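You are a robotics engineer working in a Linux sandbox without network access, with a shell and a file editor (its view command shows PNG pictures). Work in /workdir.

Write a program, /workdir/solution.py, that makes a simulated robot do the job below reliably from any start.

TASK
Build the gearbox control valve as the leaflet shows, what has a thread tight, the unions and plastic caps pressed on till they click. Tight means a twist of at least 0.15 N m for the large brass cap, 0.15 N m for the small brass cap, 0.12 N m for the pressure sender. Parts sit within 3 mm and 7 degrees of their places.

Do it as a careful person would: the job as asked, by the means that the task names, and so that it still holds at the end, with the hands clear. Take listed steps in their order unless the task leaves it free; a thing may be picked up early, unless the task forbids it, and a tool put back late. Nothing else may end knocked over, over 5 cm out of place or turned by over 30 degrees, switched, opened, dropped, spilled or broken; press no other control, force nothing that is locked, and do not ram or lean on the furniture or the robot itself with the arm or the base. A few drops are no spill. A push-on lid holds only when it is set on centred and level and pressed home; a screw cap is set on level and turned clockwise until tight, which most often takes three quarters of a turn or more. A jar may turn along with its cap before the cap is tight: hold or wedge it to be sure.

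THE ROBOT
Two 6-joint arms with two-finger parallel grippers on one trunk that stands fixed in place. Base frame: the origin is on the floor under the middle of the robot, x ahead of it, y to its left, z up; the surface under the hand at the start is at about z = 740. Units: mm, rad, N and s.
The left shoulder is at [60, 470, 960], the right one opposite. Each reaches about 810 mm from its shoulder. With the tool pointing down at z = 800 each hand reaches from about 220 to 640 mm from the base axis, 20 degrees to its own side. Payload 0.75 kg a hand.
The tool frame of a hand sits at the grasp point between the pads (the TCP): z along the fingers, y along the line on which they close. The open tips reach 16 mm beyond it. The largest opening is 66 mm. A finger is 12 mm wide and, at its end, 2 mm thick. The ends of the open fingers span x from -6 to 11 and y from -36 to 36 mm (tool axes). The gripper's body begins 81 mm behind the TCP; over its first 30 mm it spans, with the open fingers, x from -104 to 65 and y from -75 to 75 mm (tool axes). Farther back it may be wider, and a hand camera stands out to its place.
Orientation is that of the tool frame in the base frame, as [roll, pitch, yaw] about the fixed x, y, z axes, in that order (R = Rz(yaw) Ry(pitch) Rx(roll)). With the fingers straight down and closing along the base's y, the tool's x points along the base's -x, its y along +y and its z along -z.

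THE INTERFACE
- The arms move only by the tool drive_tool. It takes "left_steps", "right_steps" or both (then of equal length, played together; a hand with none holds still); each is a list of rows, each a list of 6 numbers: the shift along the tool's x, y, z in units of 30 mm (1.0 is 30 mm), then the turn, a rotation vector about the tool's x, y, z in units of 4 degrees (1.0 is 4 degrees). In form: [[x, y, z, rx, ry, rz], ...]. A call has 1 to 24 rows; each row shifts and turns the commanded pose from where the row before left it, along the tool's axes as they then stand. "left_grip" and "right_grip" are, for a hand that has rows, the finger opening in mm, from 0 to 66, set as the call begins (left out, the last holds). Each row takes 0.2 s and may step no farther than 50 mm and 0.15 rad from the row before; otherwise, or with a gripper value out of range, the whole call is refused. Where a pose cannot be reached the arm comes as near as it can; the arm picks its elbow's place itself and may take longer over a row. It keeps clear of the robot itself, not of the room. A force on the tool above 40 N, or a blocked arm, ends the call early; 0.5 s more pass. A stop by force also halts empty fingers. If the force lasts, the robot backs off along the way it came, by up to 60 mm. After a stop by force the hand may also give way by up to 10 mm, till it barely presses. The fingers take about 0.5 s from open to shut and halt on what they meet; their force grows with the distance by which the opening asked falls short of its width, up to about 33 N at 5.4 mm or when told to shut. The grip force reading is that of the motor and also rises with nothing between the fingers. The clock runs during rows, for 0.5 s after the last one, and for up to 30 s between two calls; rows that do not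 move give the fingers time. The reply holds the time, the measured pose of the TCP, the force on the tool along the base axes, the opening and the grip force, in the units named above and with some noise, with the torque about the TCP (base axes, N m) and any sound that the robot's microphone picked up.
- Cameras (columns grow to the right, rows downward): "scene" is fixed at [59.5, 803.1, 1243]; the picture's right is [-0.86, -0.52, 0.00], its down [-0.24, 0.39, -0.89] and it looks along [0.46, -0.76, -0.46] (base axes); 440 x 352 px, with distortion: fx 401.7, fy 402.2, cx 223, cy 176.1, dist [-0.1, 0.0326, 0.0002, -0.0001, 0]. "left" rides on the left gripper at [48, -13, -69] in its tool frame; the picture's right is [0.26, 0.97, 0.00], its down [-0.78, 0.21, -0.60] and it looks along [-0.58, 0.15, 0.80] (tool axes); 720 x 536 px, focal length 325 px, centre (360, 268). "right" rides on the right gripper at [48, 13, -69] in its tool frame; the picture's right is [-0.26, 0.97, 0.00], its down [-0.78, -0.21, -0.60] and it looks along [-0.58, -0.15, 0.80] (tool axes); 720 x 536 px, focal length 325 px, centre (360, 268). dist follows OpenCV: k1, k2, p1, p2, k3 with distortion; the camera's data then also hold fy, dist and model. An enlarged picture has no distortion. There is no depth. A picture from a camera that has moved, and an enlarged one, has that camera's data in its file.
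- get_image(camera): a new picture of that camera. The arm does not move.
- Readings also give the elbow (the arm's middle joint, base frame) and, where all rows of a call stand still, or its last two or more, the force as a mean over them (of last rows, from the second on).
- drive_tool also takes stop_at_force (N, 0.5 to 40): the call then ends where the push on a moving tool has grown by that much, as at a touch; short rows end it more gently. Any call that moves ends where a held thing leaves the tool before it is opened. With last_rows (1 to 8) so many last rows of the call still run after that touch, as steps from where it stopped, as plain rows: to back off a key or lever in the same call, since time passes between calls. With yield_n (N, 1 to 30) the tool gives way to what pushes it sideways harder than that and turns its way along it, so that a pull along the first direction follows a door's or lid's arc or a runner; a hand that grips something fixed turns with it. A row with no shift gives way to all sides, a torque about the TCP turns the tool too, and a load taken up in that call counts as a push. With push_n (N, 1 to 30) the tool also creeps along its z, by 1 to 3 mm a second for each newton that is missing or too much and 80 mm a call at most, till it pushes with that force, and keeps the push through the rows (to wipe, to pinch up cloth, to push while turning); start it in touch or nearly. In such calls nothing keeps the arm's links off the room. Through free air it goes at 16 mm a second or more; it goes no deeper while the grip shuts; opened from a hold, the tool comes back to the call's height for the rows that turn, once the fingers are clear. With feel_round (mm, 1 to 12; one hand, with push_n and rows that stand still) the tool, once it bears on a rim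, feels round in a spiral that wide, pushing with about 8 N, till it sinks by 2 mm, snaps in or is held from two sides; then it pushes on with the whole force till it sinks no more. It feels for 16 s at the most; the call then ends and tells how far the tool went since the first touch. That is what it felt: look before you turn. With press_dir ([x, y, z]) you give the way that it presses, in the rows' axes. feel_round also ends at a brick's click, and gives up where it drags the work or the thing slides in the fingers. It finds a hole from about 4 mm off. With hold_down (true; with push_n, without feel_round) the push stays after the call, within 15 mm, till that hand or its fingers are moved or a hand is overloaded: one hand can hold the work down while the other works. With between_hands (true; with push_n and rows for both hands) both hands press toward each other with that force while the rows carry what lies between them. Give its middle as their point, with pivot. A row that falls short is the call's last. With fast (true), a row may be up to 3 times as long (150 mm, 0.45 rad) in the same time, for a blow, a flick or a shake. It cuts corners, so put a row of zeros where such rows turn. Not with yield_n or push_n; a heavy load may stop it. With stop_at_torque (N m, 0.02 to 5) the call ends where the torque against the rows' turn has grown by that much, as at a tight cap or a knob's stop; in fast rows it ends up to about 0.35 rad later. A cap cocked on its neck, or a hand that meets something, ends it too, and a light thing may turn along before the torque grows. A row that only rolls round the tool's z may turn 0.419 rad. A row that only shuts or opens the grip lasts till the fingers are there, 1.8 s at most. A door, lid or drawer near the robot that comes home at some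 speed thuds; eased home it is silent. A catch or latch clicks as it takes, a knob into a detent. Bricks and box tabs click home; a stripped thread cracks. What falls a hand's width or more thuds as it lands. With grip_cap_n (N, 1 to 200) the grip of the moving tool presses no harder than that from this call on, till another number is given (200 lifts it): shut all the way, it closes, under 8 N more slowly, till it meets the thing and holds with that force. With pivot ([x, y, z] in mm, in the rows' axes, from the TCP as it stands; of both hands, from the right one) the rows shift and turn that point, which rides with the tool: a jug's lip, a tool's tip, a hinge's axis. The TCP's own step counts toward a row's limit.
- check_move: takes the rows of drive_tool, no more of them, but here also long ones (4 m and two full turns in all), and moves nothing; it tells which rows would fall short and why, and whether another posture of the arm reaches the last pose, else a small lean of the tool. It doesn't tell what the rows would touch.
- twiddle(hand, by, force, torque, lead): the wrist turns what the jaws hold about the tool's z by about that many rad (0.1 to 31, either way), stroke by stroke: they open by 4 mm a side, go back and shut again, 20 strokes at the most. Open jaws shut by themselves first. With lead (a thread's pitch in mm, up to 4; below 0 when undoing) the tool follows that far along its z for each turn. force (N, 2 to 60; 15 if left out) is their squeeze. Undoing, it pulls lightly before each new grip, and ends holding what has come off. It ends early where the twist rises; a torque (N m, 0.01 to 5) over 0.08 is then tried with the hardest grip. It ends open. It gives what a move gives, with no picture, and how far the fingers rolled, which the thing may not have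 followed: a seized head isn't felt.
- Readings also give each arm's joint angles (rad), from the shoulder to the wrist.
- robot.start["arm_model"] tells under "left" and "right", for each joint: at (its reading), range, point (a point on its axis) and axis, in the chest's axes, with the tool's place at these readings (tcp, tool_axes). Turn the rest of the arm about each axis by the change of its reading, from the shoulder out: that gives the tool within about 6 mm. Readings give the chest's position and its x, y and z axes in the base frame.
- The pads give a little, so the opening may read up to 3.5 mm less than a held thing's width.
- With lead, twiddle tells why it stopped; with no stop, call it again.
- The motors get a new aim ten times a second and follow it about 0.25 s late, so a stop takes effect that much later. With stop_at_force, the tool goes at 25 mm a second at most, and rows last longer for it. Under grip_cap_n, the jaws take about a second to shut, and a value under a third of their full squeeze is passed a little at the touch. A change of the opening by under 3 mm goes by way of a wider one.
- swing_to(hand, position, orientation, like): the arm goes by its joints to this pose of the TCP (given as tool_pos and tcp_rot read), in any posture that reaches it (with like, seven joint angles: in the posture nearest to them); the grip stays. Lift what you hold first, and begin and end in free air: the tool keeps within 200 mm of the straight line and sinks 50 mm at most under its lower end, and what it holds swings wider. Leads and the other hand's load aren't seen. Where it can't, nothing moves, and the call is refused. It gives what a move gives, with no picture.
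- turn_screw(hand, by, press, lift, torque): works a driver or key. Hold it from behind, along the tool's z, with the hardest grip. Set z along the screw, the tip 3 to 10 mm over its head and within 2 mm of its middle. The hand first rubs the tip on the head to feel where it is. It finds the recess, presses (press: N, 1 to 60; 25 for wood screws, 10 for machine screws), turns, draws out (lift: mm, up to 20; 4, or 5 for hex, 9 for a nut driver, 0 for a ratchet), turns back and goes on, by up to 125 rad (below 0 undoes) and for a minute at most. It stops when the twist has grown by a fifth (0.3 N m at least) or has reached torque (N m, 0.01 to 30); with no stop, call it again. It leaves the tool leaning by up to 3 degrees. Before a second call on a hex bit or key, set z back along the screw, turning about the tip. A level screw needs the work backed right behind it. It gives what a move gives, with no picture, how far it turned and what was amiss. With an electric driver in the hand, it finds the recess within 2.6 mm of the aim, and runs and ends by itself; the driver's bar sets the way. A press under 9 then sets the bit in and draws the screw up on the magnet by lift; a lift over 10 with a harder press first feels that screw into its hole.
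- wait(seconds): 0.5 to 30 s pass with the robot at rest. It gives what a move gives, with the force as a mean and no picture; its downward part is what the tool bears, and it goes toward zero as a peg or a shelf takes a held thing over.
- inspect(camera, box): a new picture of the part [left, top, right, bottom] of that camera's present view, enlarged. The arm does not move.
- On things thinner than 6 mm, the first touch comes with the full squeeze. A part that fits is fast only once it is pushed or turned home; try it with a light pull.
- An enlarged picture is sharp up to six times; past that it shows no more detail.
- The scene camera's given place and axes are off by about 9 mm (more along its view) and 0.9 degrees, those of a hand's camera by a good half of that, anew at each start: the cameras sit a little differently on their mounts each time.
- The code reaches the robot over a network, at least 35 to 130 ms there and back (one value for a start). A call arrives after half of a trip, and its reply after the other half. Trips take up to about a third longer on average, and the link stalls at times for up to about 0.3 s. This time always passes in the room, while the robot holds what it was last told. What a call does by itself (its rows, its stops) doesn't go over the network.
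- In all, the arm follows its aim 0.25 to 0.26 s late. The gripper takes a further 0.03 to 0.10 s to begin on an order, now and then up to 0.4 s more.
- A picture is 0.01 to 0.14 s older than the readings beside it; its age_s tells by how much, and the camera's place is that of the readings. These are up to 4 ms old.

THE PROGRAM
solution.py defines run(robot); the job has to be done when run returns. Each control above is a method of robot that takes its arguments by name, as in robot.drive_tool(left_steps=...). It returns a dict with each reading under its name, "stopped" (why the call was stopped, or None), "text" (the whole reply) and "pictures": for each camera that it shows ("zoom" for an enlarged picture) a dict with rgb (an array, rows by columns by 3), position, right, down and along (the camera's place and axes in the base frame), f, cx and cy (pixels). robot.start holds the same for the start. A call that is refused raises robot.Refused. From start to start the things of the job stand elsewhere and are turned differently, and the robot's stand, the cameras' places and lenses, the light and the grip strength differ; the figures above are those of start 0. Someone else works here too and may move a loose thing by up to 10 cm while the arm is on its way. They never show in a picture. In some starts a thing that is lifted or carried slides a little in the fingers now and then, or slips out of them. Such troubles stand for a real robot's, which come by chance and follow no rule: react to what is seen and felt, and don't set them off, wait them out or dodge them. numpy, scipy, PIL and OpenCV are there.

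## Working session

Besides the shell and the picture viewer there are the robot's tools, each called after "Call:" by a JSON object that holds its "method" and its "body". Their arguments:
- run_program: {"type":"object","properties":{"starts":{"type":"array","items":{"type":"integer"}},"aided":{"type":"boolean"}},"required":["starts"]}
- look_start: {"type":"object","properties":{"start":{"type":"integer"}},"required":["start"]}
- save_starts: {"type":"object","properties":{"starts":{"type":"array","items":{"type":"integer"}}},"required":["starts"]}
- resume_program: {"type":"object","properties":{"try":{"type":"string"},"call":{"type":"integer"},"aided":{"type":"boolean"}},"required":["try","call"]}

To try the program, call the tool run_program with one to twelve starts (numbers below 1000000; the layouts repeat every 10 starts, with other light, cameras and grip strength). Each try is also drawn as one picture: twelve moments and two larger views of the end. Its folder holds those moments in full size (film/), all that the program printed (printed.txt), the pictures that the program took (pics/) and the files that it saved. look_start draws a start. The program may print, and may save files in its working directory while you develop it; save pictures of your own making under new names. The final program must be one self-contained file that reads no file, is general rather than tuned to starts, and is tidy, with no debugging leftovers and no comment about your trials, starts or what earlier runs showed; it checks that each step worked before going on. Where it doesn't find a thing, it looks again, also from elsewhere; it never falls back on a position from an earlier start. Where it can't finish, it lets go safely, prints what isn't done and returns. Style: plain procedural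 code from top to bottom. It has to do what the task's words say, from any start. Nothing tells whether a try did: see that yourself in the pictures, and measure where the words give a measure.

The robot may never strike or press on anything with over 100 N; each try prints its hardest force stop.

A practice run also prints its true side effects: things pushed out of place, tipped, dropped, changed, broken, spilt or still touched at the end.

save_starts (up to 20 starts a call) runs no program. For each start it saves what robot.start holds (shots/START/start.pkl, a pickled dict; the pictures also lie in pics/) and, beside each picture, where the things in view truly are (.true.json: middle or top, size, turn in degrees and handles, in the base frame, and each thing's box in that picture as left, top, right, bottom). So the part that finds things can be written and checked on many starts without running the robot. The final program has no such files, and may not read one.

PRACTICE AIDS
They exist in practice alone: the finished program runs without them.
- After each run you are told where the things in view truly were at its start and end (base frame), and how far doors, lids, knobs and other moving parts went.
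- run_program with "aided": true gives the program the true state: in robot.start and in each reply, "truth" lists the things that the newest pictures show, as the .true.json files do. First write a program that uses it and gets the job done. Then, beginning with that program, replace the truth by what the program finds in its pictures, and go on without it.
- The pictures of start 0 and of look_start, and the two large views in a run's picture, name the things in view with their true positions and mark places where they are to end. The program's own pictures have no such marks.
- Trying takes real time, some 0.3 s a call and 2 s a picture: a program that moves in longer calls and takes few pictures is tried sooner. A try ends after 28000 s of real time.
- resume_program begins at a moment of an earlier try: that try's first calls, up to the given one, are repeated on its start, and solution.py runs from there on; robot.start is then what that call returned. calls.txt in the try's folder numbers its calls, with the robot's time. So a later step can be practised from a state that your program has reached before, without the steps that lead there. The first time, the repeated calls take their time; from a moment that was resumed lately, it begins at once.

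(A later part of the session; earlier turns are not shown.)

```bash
    Slanted, the fingers point so far toward its foot that the wrist can bring it upright."""
    axis = pose[1][:, 2]
    heading = np.degrees(np.arctan2(axis[1], axis[0]))
    turns = [(180, 55), (0, -35)] if slanted else [(turn, lean) for turn in (0, 180) for lean in (0, 15, 30)]
    ways = []
    for turn, lean in turns:
        for roll in (0, -8, 8, -16, 16):
            R = rot(np.radians(roll) * axis) @ leaning(heading + turn, lean)
            tool = clear_of_floor(name, grip_pose(name, pose, R), floor)
            ways += [(tool_strain(hand, name, tool) + abs(roll) / 100, hand, R) for hand in HANDS]
    return sorted(ways, key=lambda way: way[0])


def stand_up(robot, name):
    """Stands a lying part upright on the table or, where the hand has no room for that, lays it so that it has."""
    pose, floor = PLACES[name]
    slanted, plain = lying_grips(name, pose, floor, True)[0], lying_grips(name, pose, floor, False)[0]
    at_once = slanted[0] < plain[0] + 0.05
    _, hand, R = slanted if at_once else plain
    say('  lying grip', at_once, hand, round(slanted[0], 2), round(plain[0], 2), R[:, 2]) #DEV
    take(robot, hand, name, pose, floor, R)
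    ways = free_spots(hand, name)
    if not at_once:
        held, tool = ARM[hand]["held"], clear_of_floor(name, grip_pose(name, pose, R), floor)
        underside = ARM[hand]["held"] = relative(tool, (np.r_[(tool[0] + R @ PAD)[:2], floor], np.eye(3)))
        ways = [(strain + lying_grips(name, compose(holding_pose(underside, foot, yaw), held), TABLE_Z, True)[0][0], foot, yaw)
                for strain, foot, yaw in free_spots(hand, name)[:100]]
    strain, foot, yaw = min(ways, key=lambda way: way[0])
    say('  to spot', round(strain, 2), foot, round(yaw - bearing(hand, foot))) #DEV
    set_down(robot, hand, name, foot, yaw, check=False)
    LOST[name] = foot


def bring_near(robot, name, target, sweep):
    """Stands a part on the table where the left hand can take it with the lean that its port calls for."""
    source, floor = whereabouts(name)
    hand, plans = "right" if source[0][1] < 0 else "left", []
    for foot in TABLE_SPOTS:
        spot = foot, rot_z(np.radians(bearing("left", foot) - 90 * (name == "lever")))
        first, second = plan_grip(hand, name, source, spot), plan_grip("left", name, spot, target, sweep)
        plans.append((first[0] + second[0], second[1] + first[1] / 10, first, spot))
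    _, _, (_, lean, taking, setting), spot = min(plans, key=lambda plan: plan[:2])
    if by_flats(name):
        setting = flat_yaws(spot, setting)[0]
    say('  first plan', hand, spot[0], lean, round(taking), round(setting)) #DEV
    take(robot, hand, name, source, floor, leaning(taking, lean))
    set_down(robot, hand, name, spot[0], setting)


def fetch(robot, name, sweep):
    """Gets a part into the left hand, the only one that reaches all ports. Returns the yaw in which to mount it."""
    for _ in range(5):
        if name in LOST:
            search(robot, name)
        if not lies(whereabouts(name)[0]):
            break
        stand_up(robot, name)
    else:
        raise Trouble(f"the {name} does not stay upright")
    target = mount_pose(name, max(MOUNTS[name][2], -10))
    source, floor = whereabouts(name)
    if source[0][1] < 0 and floor == TABLE_Z + BOARD_HEIGHT or plan_grip("left", name, source, target, sweep)[0] > 0.15:
        bring_near(robot, name, target, sweep)
        source, floor = whereabouts(name)
    strain, lean, taking, setting = plan_grip("left", name, source, target, sweep)
    say('  left plan', round(strain, 2), lean, round(taking), round(setting), sweep) #DEV
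    take(robot, "left", name, source, floor, leaning(taking, lean))
    return setting


def free_hand(robot, hand, name):
    """After a mishap, sets down what the hand still holds or notes where it lost it, and parks the hand."""
    arm = ARM[hand]
    if arm["held"] is not None:
        hold_still(robot, hand, 3)
        if arm["width"] > 3 and lift(robot, hand, arm["held"][0], 10):
            try:
                set_down(robot, hand, name, *free_spots(hand, name)[0][1:])
            except Trouble:
                set_down(robot, hand, name, *free_spots(hand, name)[0][1:], check=False)
        LOST[name], arm["held"] = place_of(hand, PAD), None
    hold_still(robot, hand, 3, grip=arm["width"] + 12)
    park(robot, hand)
E
cat > src/60_mount.py <<'E'


# ---------------------------------------------------------------- mounting

THREAD_TURN, THREAD_PITCH = 1440, 1.5  # degrees from the start of a thread to its seat; mm
APPROACH_SLOPE = 0.7  # coming down toward the shoulder, all joints keep sliding one way and the arm is at its most exact
TRIAL_OFFSETS = ((0, 0), (0, 0), (1.1, 0), (-1.1, 0), (0, -1.2), (0, 1.2), (2.2, 0), (1.1, -1.8), (1.1, 1.8))


def sweep_of(name):
    """How far the hand turns either way in a screwing stroke, in degrees. Only a round head may do with less than 30."""
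    if MOUNTS[name][3] != "screw":
        return 0
    foot = mount_pose(name)[0]
    return 30 if by_flats(name) or grip_strain("left", name, foot, bearing("left", foot), MOST_LEAN - 4, 30) == 0 else 18


def way_in(name, held):
    """How far the fingers take a part into its port. They stay clear of the rim, and leave a catch to the fingertips."""
    _, meets, end, how = MOUNTS[name]
    clear = rim_height(name) + 3 - ((TIP_CORNERS - held[0]) @ held[1][:, 2]).min()
    return {"drop": meets - max(end, clear), "screw": 6 if by_flats(name) else 4, "click": 6.5, "set": meets - end + 1}[how]


def slide_in(robot, aim, yaw, way):
    """Presses the held part lightly into its port, giving way where the chamfer pushes it aside. Returns how deep it went."""
    held = ARM["left"]["held"]
    goal = aim - (way if way <= 6.5 else 4) * UP
    for _ in range(4):
        left = sink(robot, "left", held[0], holding_pose(held, goal, yaw), 4)
        foot = place_of("left", held[0])
        depth, aside = aim[2] - foot[2], (foot - goal)[:2]
        say('    sunk', arm_axes('left', aim).T @ (foot - aim), 'way', round(way, 1), np.degrees(compose(true_pose('left'), held)[1][:2, 2])) #DEV
        if depth > way - 1.5:
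            break
        if left < 0.7:
            goal = np.r_[foot[:2], aim[2] - way]
        elif depth > 0.5 and np.linalg.norm(aside) > 0.5:
            goal[:2] += 1.3 * aside
        else:
            break
    return depth


def turning(centre, start, angles):
    """The path that turns the left tool clockwise from a start pose about the upright axis through centre."""
    return [joints_for("left", centre + R @ (start[0] - centre), R @ start[1]) for R in (rot_z(-np.radians(angle)) for angle in angles)]


def twist(robot, centre, start, angles, force=0.0, **options):
    """Turns a gripped part, and goes on where a jolt of the thread has ended the move. Returns the twist felt."""
    for _ in range(3):
        reply = follow(robot, "left", turning(centre, start, angles), press=(start[1].T @ (centre - start[0]), force), rest=0, **options)
        if not reply["stopped"]:
            return ARM["left"]["torque"][2]
        done = yaw_of(start[1] @ true_pose("left")[1].T)
        angles = [angle for angle in angles[:-1] if angle > done] + [angles[-1]]
    raise Trouble(f"the hand was stopped while screwing: {reply['stopped']}")


def thread_takes(robot, name):
    """Gives the seated part a first turn and tries it with a light pull."""
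    foot = ARM["left"]["held"][0]
    twist(robot, place_of("left", foot), true_pose("left"), np.linspace(0, sweep_of(name), 6)[1:], 3)
    seat = place_of("left", foot)
    for pull in (2.5, 4.5, 6.5):
        bear(robot, "left", foot, true_pose("left"), -pull)
        say('  pull', (place_of('left', foot) - seat).round(1), round(seat[2] - FIXTURES['block'][2], 1), ARM['left']['force'][2]) #DEV
        if place_of("left", foot)[2] > seat[2] + 2.5:
            return False
        if ARM["left"]["force"][2] < -9:
            break
    return True


def enter(robot, name, yaw):
    """Brings the held part into its port or over its stem, trying round it till it goes.
    Returns the place where the part met the port, and the tool's yaw."""
    _, meets, _, how = MOUNTS[name]
    first = meets + (10 if by_flats(name) else 0)  # a brass cap first has to pass over its spring
    axes = arm_axes("left", mount_pose(name)[0])
    slant = axes @ [APPROACH_SLOPE, 0, 1]
    for attempt, (out, across) in enumerate(TRIAL_OFFSETS):
        above = holding_pose(ARM["left"]["held"], mount_pose(name, first)[0] + 16 * slant, yaw)
        travel(robot, "left", above, 0 if attempt else carrying_height(name), rest=2)
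        view = look(robot, "left")
        held = find_in_hand(view, name)
        say('  carried', truth(robot, name), 'stretch', round(stretch('left', *above))) #DEV
        block = find_block(view, [(name, compose(true_pose("left"), held))])
        mouth, way = mount_pose(name, meets, block)[0], way_in(name, held)
        if name == "lever":
            yaw += yaw_of(held[1].T @ holding_pose(held, mouth, yaw)[1].T @ block[1])
        aim = mouth + axes @ [out + 0.4, across, first - meets]
        move(robot, "left", holding_pose(held, aim + 8 * slant, yaw), step=5)
        lower(robot, "left", held[0], aim, APPROACH_SLOPE, beyond=0.5)
        at = axes.T @ (place_of("left", held[0]) - mouth) #DEV
        depth = slide_in(robot, mouth + axes @ [out, across, 0], yaw, way)
        say('  enter', attempt, 'from', at, 'to', axes.T @ (place_of("left", held[0]) - mouth), round(way, 1)) #DEV
        if (depth > way - 3.5 and thread_takes(robot, name)) if how == "screw" else depth > (way - 3 if how == "set" else min(way - 1.5, 8)):
            return mouth, yaw
        if not lift(robot, "left", held[0], first - meets + max(depth, 0) + 3):
            return mouth, yaw
    raise Trouble(f"the {name} does not go in")


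def shut_and_turn(robot, name, centre, angle):
    """Shuts the fingers evenly on the part and turns it by an angle. Returns the pose it began in and the twist felt."""
    p, R = true_pose("left")
    start = p + R[:, 1] * (R[:, 1] @ (centre - p)), R
    felt = twist(robot, centre, start, np.r_[0, 0, np.linspace(0, angle, int(angle / 7.6) + 2)], grip=0)
    if not holds("left", name, True):
        raise Trouble(f"the {name} is not at its port")
    return start, felt


def is_tight(twists, hard):
    """Whether the twists felt in small steps show the hard stop at the seat, or stay high for longer than the way to it."""
    return twists[-1] > hard or len(twists) >= 8 and min(twists[-8:]) > hard / 2


def screw_in(robot, name, mouth, yaw):
    """Turns the part in stroke by stroke. A brass cap goes on in small steps till it is tight. The sender is turned by its
    round head till the fingers slip on it, and then tightened by its hexagon."""
    held, sweep, width = ARM["left"]["held"], sweep_of(name), PARTS[name]["grip"][1]
    centre = np.r_[mouth[:2], place_of("left", held[0])[2]]
    ARM["left"]["held"] = None
    careful_from, loose, firm = THREAD_TURN + (-60 if by_flats(name) else 200), [], []
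    for turned in range(sweep, THREAD_TURN + (300 if by_flats(name) else 60), 2 * sweep):
        back = np.r_[[2 * sweep] * 2, np.linspace(2 * sweep, 0, sweep // 4 + 2)]
        follow(robot, "left", turning(centre, holding_pose(held, centre, yaw + sweep), back), rest=0, grip=width + 12)
        at = arm_axes('left', centre).T @ (place_of('left', held[0]) - centre) #DEV
        quick = np.clip(careful_from - turned, 0, 2 * sweep)
        start, felt = shut_and_turn(robot, name, centre, quick)
        trace('stroke', turned, 'Tz', felt, 'at start', at, 'end', arm_axes('left', centre).T @ (place_of('left', held[0]) - centre), ARM['left']['width'], ARM['left']['force']) #DEV
        if by_flats(name) and loose and felt - np.median(loose) > 0.25:
            careful_from = turned
        elif quick:
            loose.append(felt)
        for angle in np.arange(quick + 4, 2 * sweep + 1, 4):
            firm.append(twist(robot, centre, start, [angle]) - np.median(loose))
            if turned + angle > THREAD_TURN - 25 and is_tight(firm, 0.36):
                say('  tight at', turned + angle, 'loose', np.median(loose), np.array(firm)) #DEV
                return open_fingers(robot, name)
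        centre[2] -= THREAD_PITCH * 2 * sweep / 360 * (turned < THREAD_TURN)
    say('  strokes done', np.median(loose), np.array(loose[-5:]), np.array(firm)) #DEV
    if by_flats(name):
        raise Trouble(f"the {name} does not get tight")
    tighten_hexagon(robot, name, np.median(loose))


def open_fingers(robot, name):
    ARM["left"]["held"] = PAD, np.eye(3)
    let_go(robot, "left", name)


def look_down_on(robot, name):
    """Backs away from a part that was let go. Returns a picture of it and the block's pose in that."""
    move(robot, "left", raised(true_pose("left"), 28), step=7, rest=2)
    view = look(robot, "left")
    return view, find_block(view, [(name, mount_pose(name))] if stands_out(name) else [])


def hexagon_pose(view, name, block):
    """A mounted part's pose, turned as the picture shows its hexagon."""
    foot, low = mount_pose(name, block=block)[0], PARTS[name]["hexagon"][1] - 0.5
    fits = [fit_edges(part_shots([view], name, low), (foot + 0.7 * UP, rot_z(angle)), [0.5, 0.5, 0.7, 0.003, 0.003, 0.1], (4, 3, 2))
            for angle in np.radians(np.arange(0, 60, 6))]
    say('  hexagon', [(round(yaw_of(f[0][1])), f[2]) for f in fits]) #DEV
    return foot, max(fits, key=lambda fit: fit[2])[0][1]


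def tighten_hexagon(robot, name, loose):
    """Grips the sender's hexagon with the fingertips just above the block, and turns it in small steps till it is tight."""
    firm = []
    for _ in range(8):
        open_fingers(robot, name)
        view, block = look_down_on(robot, name)
        pose = hexagon_pose(view, name, block)
        centre = np.r_[pose[0][:2], block[0][2]]
        grips = [clear_of_floor(name, (centre - R @ PAD, R), centre[2] + 1.5)
                 for lean in range(8, MOST_LEAN + 7, 2) for R in (leaning(yaw, lean) for yaw in flat_yaws(pose, bearing("left", centre)))]
        grip = min(grips, key=lambda tool: max(awkwardness("left", *tool) - 0.15, 0))
        travel(robot, "left", raised(grip, 30), grip=PARTS[name]["hexagon"][0] + 8)
        move(robot, "left", raised(grip, 9), step=6)
        lower(robot, "left", PAD, grip[0] + grip[1] @ PAD, beyond=-0.3)
        state(robot, 'left', '  low', grip) #DEV
        start, _ = shut_and_turn(robot, name, centre, 0)
        for angle in range(3, 25, 3):
            firm.append(twist(robot, centre, start, [angle]) - loose)
            if is_tight(firm, 0.3):
                say('  hex tight', angle, ARM['left']['width'], np.array(firm), round(yaw_of(grip[1]) % 60), round(stretch('left', *grip)), truth(robot, name)) #DEV
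                return open_fingers(robot, name)
    say('  not tight', np.array(firm)) #DEV
    raise Trouble(f"the {name} does not get tight")


def height_above_seat(view, name, block):
    """How far a part stands above its place. One that ends deep in its bore counts as there if it doesn't show above the rim."""
    pose, sunk = mount_pose(name, block=block), rim_height(name) - MOUNTS[name][2]
    shifts = np.outer(np.arange(-2 if stands_out(name) else sunk + 5 - part_height(name), 60, 0.5), UP)
    scores = shift_scores(view, name, pose, sunk + 0.5 if stands_out(name) else part_height(name) - 8, shifts)
    say('  seat', shifts[scores.argmax()][2], scores.max().round(2), 'at end', scores[:12].max().round(2)) #DEV
    if not stands_out(name):
        return shifts[scores.argmax(), 2] if scores.max() > 0.45 else 0.0
    if scores.max() < 0.2:
        raise Trouble(f"the {name} is not seen at its port")
    return shifts[(scores * np.where(shifts[:, 2] < 4, 1.3, 1)).argmax(), 2]


def press_top(robot, name, block, height, force):
    """Presses on a part that stands by a height above its place with the shut fingertips, till it clicks or that force is reached."""
    top, R = mount_pose(name, MOUNTS[name][2] + part_height(name) + height + 1, block)[0], true_pose("left")[1]
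    tip = TIP_CORNERS[0] - [1, 0, 0]
    move(robot, "left", (top + 18 * UP - R @ tip, R), step=9, grip=0)
    move(robot, "left", (top + 10 * UP - R @ tip, R), step=4)
    lower(robot, "left", tip, top, beyond=-2.5)
    aim = np.r_[(place_of("left", tip)[:2] + top[:2]) / 2, max(top[2] - height - 7, block[0][2] + rim_height(name) + 2)]
    sink(robot, "left", tip, (aim - R @ tip, R), force)
    say('  pressed', arm_axes('left', top).T @ (place_of('left', tip) - top), ARM['left']['force'], clicks(), SOUNDS[-2:]) #DEV
    lift(robot, "left", tip, 4)


def click_home(robot, name, block, height):
    """Presses a part on till all catches so far hold. One that has sprung only takes again after it has been lifted a little."""
    wanted = sum(MOUNTS[other][3] == "click" for other in MOUNTED + [name])
    R = true_pose("left")[1]
    for force in (12, 14, 16, 18, 20, 20, 20, 20, 20):
        if clicks() >= wanted:
            return
        heard = len(SOUNDS)
        press_top(robot, name, block, height, force)
        height = 1.0
        if clicks() < wanted and (SOUNDS[-1].endswith("pop") if len(SOUNDS) > heard else force > 12):
            pose = mount_pose(name, block=block)
            take(robot, "left", name, pose, max(pose[0][2], block[0][2]), R, height=2.5)
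            let_go(robot, "left", name)
            view, block = look_down_on(robot, name)
            height = height_above_seat(view, name, block)
    if clicks() < wanted:
        raise Trouble(f"the {name} does not click")


def fasten(robot, name, mouth, yaw):
    """Lets go of a part that has entered its port, screws or presses it home, and checks that it sits where it should."""
    how = MOUNTS[name][3]
    LOST[name] = mouth
    if how == "screw":
        screw_in(robot, name, mouth, yaw)
    else:
        let_go(robot, "left", name)
    for attempt in range(3):
        view, block = look_down_on(robot, name)
        height = height_above_seat(view, name, block)
        if how == "click" and attempt == 0:
            click_home(robot, name, block, height)
        elif height < 4:
            del LOST[name]
            return
        else:
            press_top(robot, name, block, height, 4)
    raise Trouble(f"the {name} does not go home")


def mount(robot, name):
    """Mounts a part, and starts anew with it after a mishap."""
    for _ in range(6):
        try:
            if "block" in LOST:
                search_block(robot)
            fasten(robot, name, *enter(robot, name, fetch(robot, name, sweep_of(name))))
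            MOUNTED.append(name)
            return
        except Trouble as trouble:
            print(f"Mishap: {trouble}.")
            say('TROUBLE', trouble, truth(robot, name), [ARM[h]['width'] for h in HANDS]) #DEV
            for hand in HANDS:
                free_hand(robot, hand, name)
    raise Trouble(f"the {name} could not be mounted")
E
cat > src/90_run.py <<'E'


def run(robot):
    begin_arms(robot.start)
    try:
        survey(robot)
        for name in MOUNTS:
            mount(robot, name)
        print("The valve is built.")
    except Trouble as trouble:
        print(f"Gave up: {trouble}. Not mounted: {', '.join(name for name in MOUNTS if name not in MOUNTED)}.")
    for hand in HANDS:
        try:
            hold_still(robot, hand, 3, grip=ARM[hand]["width"] + 12)
            park(robot, hand)
        except Trouble as trouble:
            print(f"The {hand} hand could not be parked: {trouble}.")
E
python3 - <<'E'
s=open('/workdir/src/40_parts.py').read()
s=s.replace('''def slot_pose(name):''','''def girth(name):
    """The height of a lying part's axis."""
    part = PARTS[name]
    return part["hexagon"][0] / 2 if "hexagon" in part else max(radius for radius, _ in part["profile"])


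def slot_pose(name):''')
open('/workdir/src/40_parts.py','w').write(s)
E
cat dev/chk.py; ./build.sh
```

```text
import builtins,symtable
src=open('/workdir/solution.py').read()
top=symtable.symtable(src,'s','exec'); G={s.get_name() for s in top.get_symbols() if s.is_assigned() or s.is_imported() or s.is_namespace()}
used=set()
def walk(tb):
    for s in tb.get_symbols():
        if (s.is_global() or tb is top) and s.is_referenced():
            used.add(s.get_name())
            if s.get_name() not in G|set(dir(builtins)): print('undefined',s.get_name(),'in',tb.get_name())
    for c in tb.get_children(): walk(c)
walk(top)
if 'class Log' not in src: print('unused:',sorted(G-used-{'run'}))
1649 solution.py
unused: []
```

```bash
cd /workdir && ls && wc -l src/*.py dev/*.py && cat build.sh && cat src/00*.py src/10_arm.py
```

```text
__pycache__
build.sh
dev
m.png
m2.png
m_scene.png
mont.py
pics
runs
shots
solution.py
src
src_old1
src_old2
src_old3
start0
tab.py
   352 src/10_arm.py
   370 src/20_see.py
    80 src/30_survey.py
   110 src/40_parts.py
   197 src/45_where.py
   277 src/50_handle.py
   278 src/60_mount.py
    17 src/90_run.py
    11 dev/an1.py
    23 dev/an10.py
    13 dev/an11.py
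    21 dev/an12.py
    11 dev/an13.py
    14 dev/an14.py
    24 dev/an15.py
    27 dev/an16.py
    16 dev/an17.py
    13 dev/an18.py
    17 dev/an2.py
    15 dev/an3.py
    38 dev/an4.py
     9 dev/an5.py
    20 dev/an6.py
    18 dev/an7.py
    30 dev/an8.py
    12 dev/an9.py
    57 dev/ba1.py
    38 dev/ba2.py
    12 dev/chk.py
    18 dev/data.py
    75 dev/devlib.py
    24 dev/ds.py
     8 dev/dsl.py
    25 dev/e1.py
    14 dev/e10.py
    21 dev/e11.py
    57 dev/e12.py
    43 dev/e13.py
    11 dev/e2.py
    35 dev/e3.py
    20 dev/e4.py
    22 dev/e5.py
    16 dev/e6.py
    55 dev/e7.py
    23 dev/e8.py
    50 dev/e9.py
    54 dev/edge.py
    16 dev/fing1.py
    63 dev/fing2.py
    20 dev/fk.py
    27 dev/kin.py
    52 dev/lib0.py
    45 dev/mock.py
    31 dev/off.py
    27 dev/pic.py
    17 dev/prof1.py
    11 dev/prof2.py
     9 dev/raw.py
    20 dev/reach.py
    15 dev/reach2.py
    14 dev/rect.py
    54 dev/shp.py
    27 dev/t1.py
    13 dev/t2.py
    10 dev/t3.py
     9 dev/t4.py
     8 dev/t5.py
    20 dev/t6.py
    34 dev/t7.py
     9 dev/t8.py
  3242 total
#!/bin/bash
# build.sh [experiment]   (lines ending in #DEV are dropped from the final program)
cd /workdir
if [ -z "$1" ]; then cat src/*.py | grep -v '#DEV$' > solution.py; else cat src/[1-8]*.py dev/devlib.py dev/$1.py > solution.py; fi
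python3 -m py_compile solution.py && wc -l solution.py
python3 dev/chk.py
"""Builds the gearbox control valve.

Units are mm, rad and N, except where a name says degrees. Poses are (position, rotation matrix) in the
base frame. The joint readings are off by some degrees, so both arms first calibrate themselves on the
valve block, the two boards and their own fingertips; all later poses are true ones.
"""
import cv2
import numpy as np
from scipy.optimize import least_squares
from scipy.spatial.transform import Rotation

HANDS = ("left", "right")
UP = np.array([0.0, 0.0, 1.0])
TABLE_Z = 740.0


class Trouble(Exception):
    """A step did not work."""


# ---------------------------------------------------------------- arm geometry

SHOULDER = {"left": np.array([60.0, 470.0, 960.0]), "right": np.array([60.0, -470.0, 960.0])}
UPPER_ARM, FOREARM, HAND_LENGTH = np.array([59.55, 0.0, 300.0]), 300.0, 199.8
JOINT_SIGN = {"left": np.array([-1, 1, 1, -1, 1, -1]), "right": np.ones(6)}
JOINT_STIFFNESS = np.array([43, 265, 227, 10.4, 37, 10.4])  # N m per rad
FULL_REACH = 582.0
ARM = {}
SOUNDS = []


def rot_z(angle):
    c, s = np.cos(angle), np.sin(angle)
    return np.array([[c, -s, 0], [s, c, 0], [0, 0, 1.0]])


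def rot_y(angle):
    c, s = np.cos(angle), np.sin(angle)
    return np.array([[c, 0, s], [0, 1.0, 0], [-s, 0, c]])


def rot(vector):
    return cv2.Rodrigues(np.asarray(vector, float))[0]


def rot_vector(R):
    return Rotation.from_matrix(R).as_rotvec()


def yaw_of(R):
    return np.degrees(np.arctan2(R[1, 0], R[0, 0]))


def raised(pose, height):
    return pose[0] + height * UP, pose[1]


def leaning(yaw, lean):
    """Fingers down, but leaning so that they point away along yaw (both in degrees)."""
    return rot_z(np.radians(yaw)) @ rot_y(-np.radians(lean)) @ np.diag([-1.0, 1.0, -1.0])


def bearing(hand, point):
    """Direction from the shoulder to a point, in degrees."""
    return np.degrees(np.arctan2(point[1] - SHOULDER[hand][1], point[0] - SHOULDER[hand][0]))


def forward(hand, q):
    upper = rot_z(q[0]) @ rot_y(q[1])
    fore = upper @ rot_y(q[2])
    R = fore @ rot_z(q[3]) @ rot_y(q[4]) @ rot_z(q[5])
    return SHOULDER[hand] + upper @ UPPER_ARM + fore[:, 2] * FOREARM + R[:, 2] * HAND_LENGTH, R


def jacobian(hand, q):
    upper = rot_z(q[0]) @ rot_y(q[1])
    fore = upper @ rot_y(q[2])
    rolled = fore @ rot_z(q[3])
    along = (rolled @ rot_y(q[4]))[:, 2]
    wrist = along * HAND_LENGTH
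    elbow = wrist + fore[:, 2] * FOREARM
    shoulder = elbow + upper @ UPPER_ARM
    axes = np.array([UP, upper[:, 1], upper[:, 1], fore[:, 2], rolled[:, 1], along])
    return np.vstack([np.cross(axes, [shoulder, shoulder, elbow, wrist, wrist, wrist]).T, axes.T])


def stretch(hand, p, R):
    """Distance from the shoulder to the wrist."""
    return np.linalg.norm(p - R[:, 2] * HAND_LENGTH - SHOULDER[hand])


def inverse(hand, p, R):
    wrist = p - R[:, 2] * HAND_LENGTH - SHOULDER[hand]
    upper, kink = np.linalg.norm(UPPER_ARM), np.arctan2(UPPER_ARM[0], UPPER_ARM[2])
    bend = np.arccos(np.clip((wrist @ wrist - upper**2 - FOREARM**2) / (2 * upper * FOREARM), -1, 0.993))
    base = np.arctan2(wrist[1], wrist[0])
    lift = np.arctan2(np.hypot(wrist[0], wrist[1]), wrist[2]) - kink
    lift -= np.arctan2(FOREARM * np.sin(bend), upper + FOREARM * np.cos(bend))
    M = (rot_z(base) @ rot_y(lift + bend + kink)).T @ R
    return np.array([base, lift, bend + kink, np.arctan2(M[1, 2], M[0, 2]), np.arccos(np.clip(M[2, 2], -1, 1)),
                     np.arctan2(M[2, 1], -M[2, 0])])


def gravity_load(q):
    """Rough torque of the arm's own weight on each joint, in N m."""
    upper, fore = q[1] + 0.196, q[1] + q[2]
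    outward = np.sin(fore) * np.cos(q[4]) + np.cos(fore) * np.sin(q[4]) * np.cos(q[3])
    pitch = np.cos(fore) * np.sin(q[4]) + np.sin(fore) * np.cos(q[4]) * np.cos(q[3])
    elbow = 3.7 * np.sin(fore) + 0.8 * outward
    return np.array([0, 6.0 * np.sin(upper) + elbow, elbow, -0.8 * np.sin(fore) * np.sin(q[4]) * np.sin(q[3]), 0.8 * pitch, 0])


def true_joints(q, errors):
    """errors: 6 joint offsets, 6 sags per N m, then the camera mount's turn and shift."""
    return q + errors[:6] + errors[6:12] * gravity_load(q)


def true_pose(hand, q=None):
    return forward(hand, true_joints(ARM[hand]["q"] if q is None else q, ARM[hand]["errors"]))


def joints_for(hand, p, R):
    """The joint readings at which the tool truly has this pose."""
    wanted = q = inverse(hand, p, R)
    for _ in range(3):
        q = q + wanted - true_joints(q, ARM[hand]["errors"])
    return q


def refined_joints(hand, q, pose):
    """Joint angles near q that agree with a read pose, which has more digits."""
    p, R = forward(hand, q)
    weight = np.array([16, 16, 16, 1500, 1500, 1500])
    miss = np.r_[pose[0] - p, rot_vector(pose[1] @ R.T)] * weight
    A = np.vstack([jacobian(hand, q) * weight[:, None], np.eye(6) * 2500])
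    return q + np.linalg.lstsq(A, np.r_[miss, np.zeros(6)], rcond=None)[0]


def note_readings(reply):
    for hand in HANDS:
        q = np.array(reply[hand + "_joint angles"])[[0, 1, 3, 4, 5, 6]] * JOINT_SIGN[hand]
        pose = np.array(reply[hand + "_tool_pos"]), Rotation.from_euler("xyz", reply[hand + "_tcp_rot"]).as_matrix()
        ARM[hand].update(q=refined_joints(hand, q, pose), width=reply[hand + "_width"])
    if reply.get("heard"):
        SOUNDS.append(str(reply["heard"]))


def clicks():
    """How many catches have been heard to take, less those heard to come loose again."""
    return sum(sound.count("snap") + sound.count("click") - sound.count("pop") for sound in SOUNDS)


def awkwardness(hand, p, R):
    """Above 0 where the arm is overstretched or its wrist nearly straight or twisted far round."""
    q = inverse(hand, p, R)
    return max((stretch(hand, p, R) - FULL_REACH) / 50, 0.33 - q[4], abs(q[3]) - 2.0, abs(q[5]) - 2.7)


# ---------------------------------------------------------------- moving

def begin_arms(start):
    for hand in HANDS:
        p, R = forward(hand, np.array(start["arm_model"][hand]["at"])[[0, 1, 3, 4, 5, 6]] * JOINT_SIGN[hand])
        picture = start["pictures"][hand]
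        ARM[hand] = {"errors": np.zeros(18), "command": (p, R), "heading": np.zeros(6), "held": None,
                     "mount": (R.T @ (picture["position"] - p), R.T @ camera_axes(picture))}
    note_readings(start)


def joint_lag(q, heading):
    """Friction keeps each joint behind its command, by an amount that depends on the way it is going."""
    load = gravity_load(q)[1]
    lag = -heading * np.array([2.5, 0, 5.5, 1.5, 2.5, 2.5])
    lag[1] = np.interp(heading[1], [-1, 1], [4.2 * load - 2, 1.5 * load - 19])
    return lag / 1000


def drive(robot, hand, rows, grip=None, **options):
    if grip is not None:
        options[hand + "_grip"] = float(np.clip(grip, 0, 66))
    for first in range(0, len(rows), 24):
        try:
            reply = robot.drive_tool(**{hand + "_steps": rows[first:first + 24]}, **options)
        except robot.Refused as refusal:
            raise Trouble(f"a move was refused: {refusal}")
        note_readings(reply)
        if reply["stopped"]:
            break
    if reply["stopped"]:
        ARM[hand]["command"] = forward(hand, ARM[hand]["q"])
    ARM[hand]["force"], ARM[hand]["torque"] = np.array(reply[hand + "_wrist_force"]), np.array(reply[hand + "_wrist_torque"])
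    return reply


def hold_still(robot, hand, rows, **options):
    return drive(robot, hand, [[0.0] * 6] * rows, **options)


def send(robot, hand, commands, rest=1, **options):
    """Drives through a list of commanded poses."""
    p, R = ARM[hand]["command"]
    rows = []
    for p_next, R_next in commands:
        turn = rot_vector(R.T @ R_next)
        parts = int(max(np.linalg.norm(p_next - p) / 48, np.linalg.norm(turn) / 0.14)) + 1
        shift = (p_next - p) / parts
        for _ in range(parts):
            rows.append((R.T @ shift / 30).tolist() + (np.degrees(turn) / parts / 4).tolist())
            R = R @ rot(turn / parts)
        p = p_next
    ARM[hand]["command"] = p, R
    return drive(robot, hand, rows + [[0.0] * 6] * rest, **options)


def point_jacobian(hand, q, point):
    q = true_joints(q, ARM[hand]["errors"])
    J = jacobian(hand, q)
    J[:3] += np.cross(J[3:].T, forward(hand, q)[1] @ point).T
    return J


def follow(robot, hand, path, press=None, **options):
    """Moves through a list of joint readings. press is (point of the tool, downward force) for a move in contact.
    In free air, what is missed at the end corrects the next move."""
    arm = ARM[hand]
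    last, commands = arm["q"].copy(), []
    for q in path:
        moves = np.abs(q - last) > np.array([0.5, 1.5, 2, 3, 3, 3]) / 1000
        arm["heading"] = np.where(moves, np.sign(q - last), arm["heading"])
        last[moves] = q[moves]
        beyond = 0 if press is None else -press[1] * point_jacobian(hand, q, press[0])[2] / 1000 / JOINT_STIFFNESS
        commands.append(forward(hand, q - joint_lag(q, arm["heading"]) + beyond))
    reply = send(robot, hand, commands, **options)
    if press is None:
        if reply["stopped"]:
            raise Trouble(f"the {hand} arm was stopped: {reply['stopped']}")
        (p, R), (p_meant, R_meant) = forward(hand, arm["q"]), forward(hand, path[-1])
        arm["command"] = arm["command"][0] + 0.7 * (p - p_meant), rot(0.6 * rot_vector(R @ R_meant.T)) @ arm["command"][1]
    return reply


def line(hand, start, end, step=20.0):
    turn = rot_vector(start[1].T @ end[1])
    count = int(max(np.linalg.norm(end[0] - start[0]) / step, np.linalg.norm(turn) / 0.09)) + 1
    return [joints_for(hand, start[0] + (end[0] - start[0]) * k / count, start[1] @ rot(turn * k / count)) for k in range(1, count + 1)]


def move(robot, hand, pose, step=20.0, **options):
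    """A straight line to a true pose."""
    return follow(robot, hand, line(hand, true_pose(hand), pose, step), **options)


def travel(robot, hand, pose, height=0.0, **options):
    """A long way to a true pose: up to a height, across by turning the joints evenly, and down."""
    start = true_pose(hand)
    first, last = [(np.r_[p[:2], max(p[2], height)], R) for p, R in (start, pose)]
    path = line(hand, start, first) if first[0][2] > start[0][2] + 3 else [ARM[hand]["q"]]
    q_first, q_last = path[-1], joints_for(hand, *last)
    count = int(max(np.linalg.norm(last[0] - first[0]) / 36, np.abs(q_last - q_first).max() / 0.11)) + 2
    for share in np.linspace(0, 1, count + 1)[1:]:
        p, R = true_pose(hand, q_first + (q_last - q_first) * share)
        path.append(joints_for(hand, np.r_[p[:2], max(p[2], min(first[0][2], last[0][2]))], R))
    if last[0][2] > pose[0][2]:
        path += line(hand, last, pose)
    return follow(robot, hand, path, **options)


def place_of(hand, point):
    p, R = true_pose(hand)
    return p + R @ point


def arm_axes(hand, point):
    """Columns: away from the shoulder, across the arm, up."""
    return rot_z(np.radians(bearing(hand, point)))


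def steer(robot, hand, point, goal, step, slope=0.0):
    """One step of a point of the tool up or down, toward a line that rises from a goal and leans outward by slope.
    The step is a pure shift, since every small turn of the tool upsets its place by a millimetre."""
    arm, axes = ARM[hand], arm_axes(hand, goal)
    out, across, height = axes.T @ (place_of(hand, point) - goal)
    sideways = -0.6 * across
    if abs(across) > 0.4 and np.sign(sideways) != arm["heading"][0]:
        arm["heading"][0] = np.sign(sideways)
        sideways += 1.4 * np.sign(sideways)
    outward = slope * step - (0.5 if slope else 0.15) * (out - slope * height)
    p, R = arm["command"]
    rows = 1 + int(abs(step) / 3)
    send(robot, hand, [(p + axes @ [outward, sideways, step] * k / rows, R) for k in range(1, rows + 1)], rest=0)


def lower(robot, hand, point, goal, slope=0.0, beyond=0.0):
    """Lets a point of the tool down to a goal, or a little beyond it, in small steps. False if it comes to bear first."""
    behind = 0.0
    for _ in range(int((place_of(hand, point)[2] - goal[2]) / 2) + 8):
        height = place_of(hand, point)[2] - goal[2] + beyond
        if height < 0.5:
            return True
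        step = min(2.2, height + 0.6)
        steer(robot, hand, point, goal, -step, slope)
        behind = 0.7 * behind + step - (height - (place_of(hand, point)[2] - goal[2] + beyond))
        trace('lower', arm_axes(hand, goal).T @ (place_of(hand, point) - goal), ARM[hand]['force'][2], round(behind, 1), lags(hand)) #DEV
        if behind > 2.5 and ARM[hand]["force"][2] > 3.5:
            break
    return False


def lift(robot, hand, point, height):
    """Draws a point of the tool straight up in small steps. False if it is held back."""
    start = place_of(hand, point)
    bear(robot, hand, point, raised(true_pose(hand), 3), -0.1)
    for _ in range(int(height / 4) + 6):
        trace('lift', arm_axes(hand, start).T @ (place_of(hand, point) - start), ARM[hand]['force'][2]) #DEV
        if place_of(hand, point)[2] > start[2] + height:
            return True
        if ARM[hand]["force"][2] < -12:
            break
        steer(robot, hand, point, start, 4.0)
    return False


def bear(robot, hand, point, pose, force, **options):
    """In contact, heads for a pose close by and presses down with a point of the tool.
    The elbow keeps still, as the friction would upset the force; the wrist makes up for it."""
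    arm = ARM[hand]
    J, weight = point_jacobian(hand, arm["q"], point), np.array([1, 1, 1, 60, 60, 60])
    miss = np.r_[pose[0] + pose[1] @ point - place_of(hand, point), rot_vector(pose[1] @ true_pose(hand)[1].T)]
    change = np.linalg.lstsq(J * weight[:, None] * [1, 1, 0, 1, 1, 1], miss * weight, rcond=None)[0]
    arm["heading"] = np.array([0, np.sign(force), 0, 0, 0, 0.0])
    q = arm["q"] + change - joint_lag(arm["q"], arm["heading"]) - force * J[2] / 1000 / JOINT_STIFFNESS
    return send(robot, hand, [forward(hand, q)], **options)


def sink(robot, hand, point, pose, force):
    """Presses the tool down toward a pose with no more than about that force, or till something clicks.
    Returns the height that is left."""
    push, resting, fallen, goal, heard, clicked = 0.1, 0, 0.0, pose[0] + pose[1] @ point, len(SOUNDS), clicks()
    height = place_of(hand, point)[2] - goal[2]
    for _ in range(30):
        if height < 0.7 or resting == 2 or len(SOUNDS) > heard and clicks() >= clicked:
            break
        if fallen > 1.5 and height > 7:
            follow(robot, hand, [joints_for(hand, *raised(pose, height - 5))], press=(point, push))
        else:
            bear(robot, hand, point, raised(pose, max(height - 2.5, 0)), push)
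        fallen = height - (place_of(hand, point)[2] - goal[2])
        height -= fallen
        trace('sink', arm_axes(hand, goal).T @ (place_of(hand, point) - goal), 'push %.1f' % push, ARM[hand]['force'][2], lags(hand), np.degrees(rot_vector(true_pose(hand)[1] @ pose[1].T))) #DEV
        resting = resting + 1 if fallen < 0.3 and push >= force else 0
        push = np.clip(push + (min(1 + push / 4, 1.6) if fallen < 1 else min(3 - fallen, 0) / 2), 0.1, force)
    return heightcat: 'src/00*.py': No such file or directory
```

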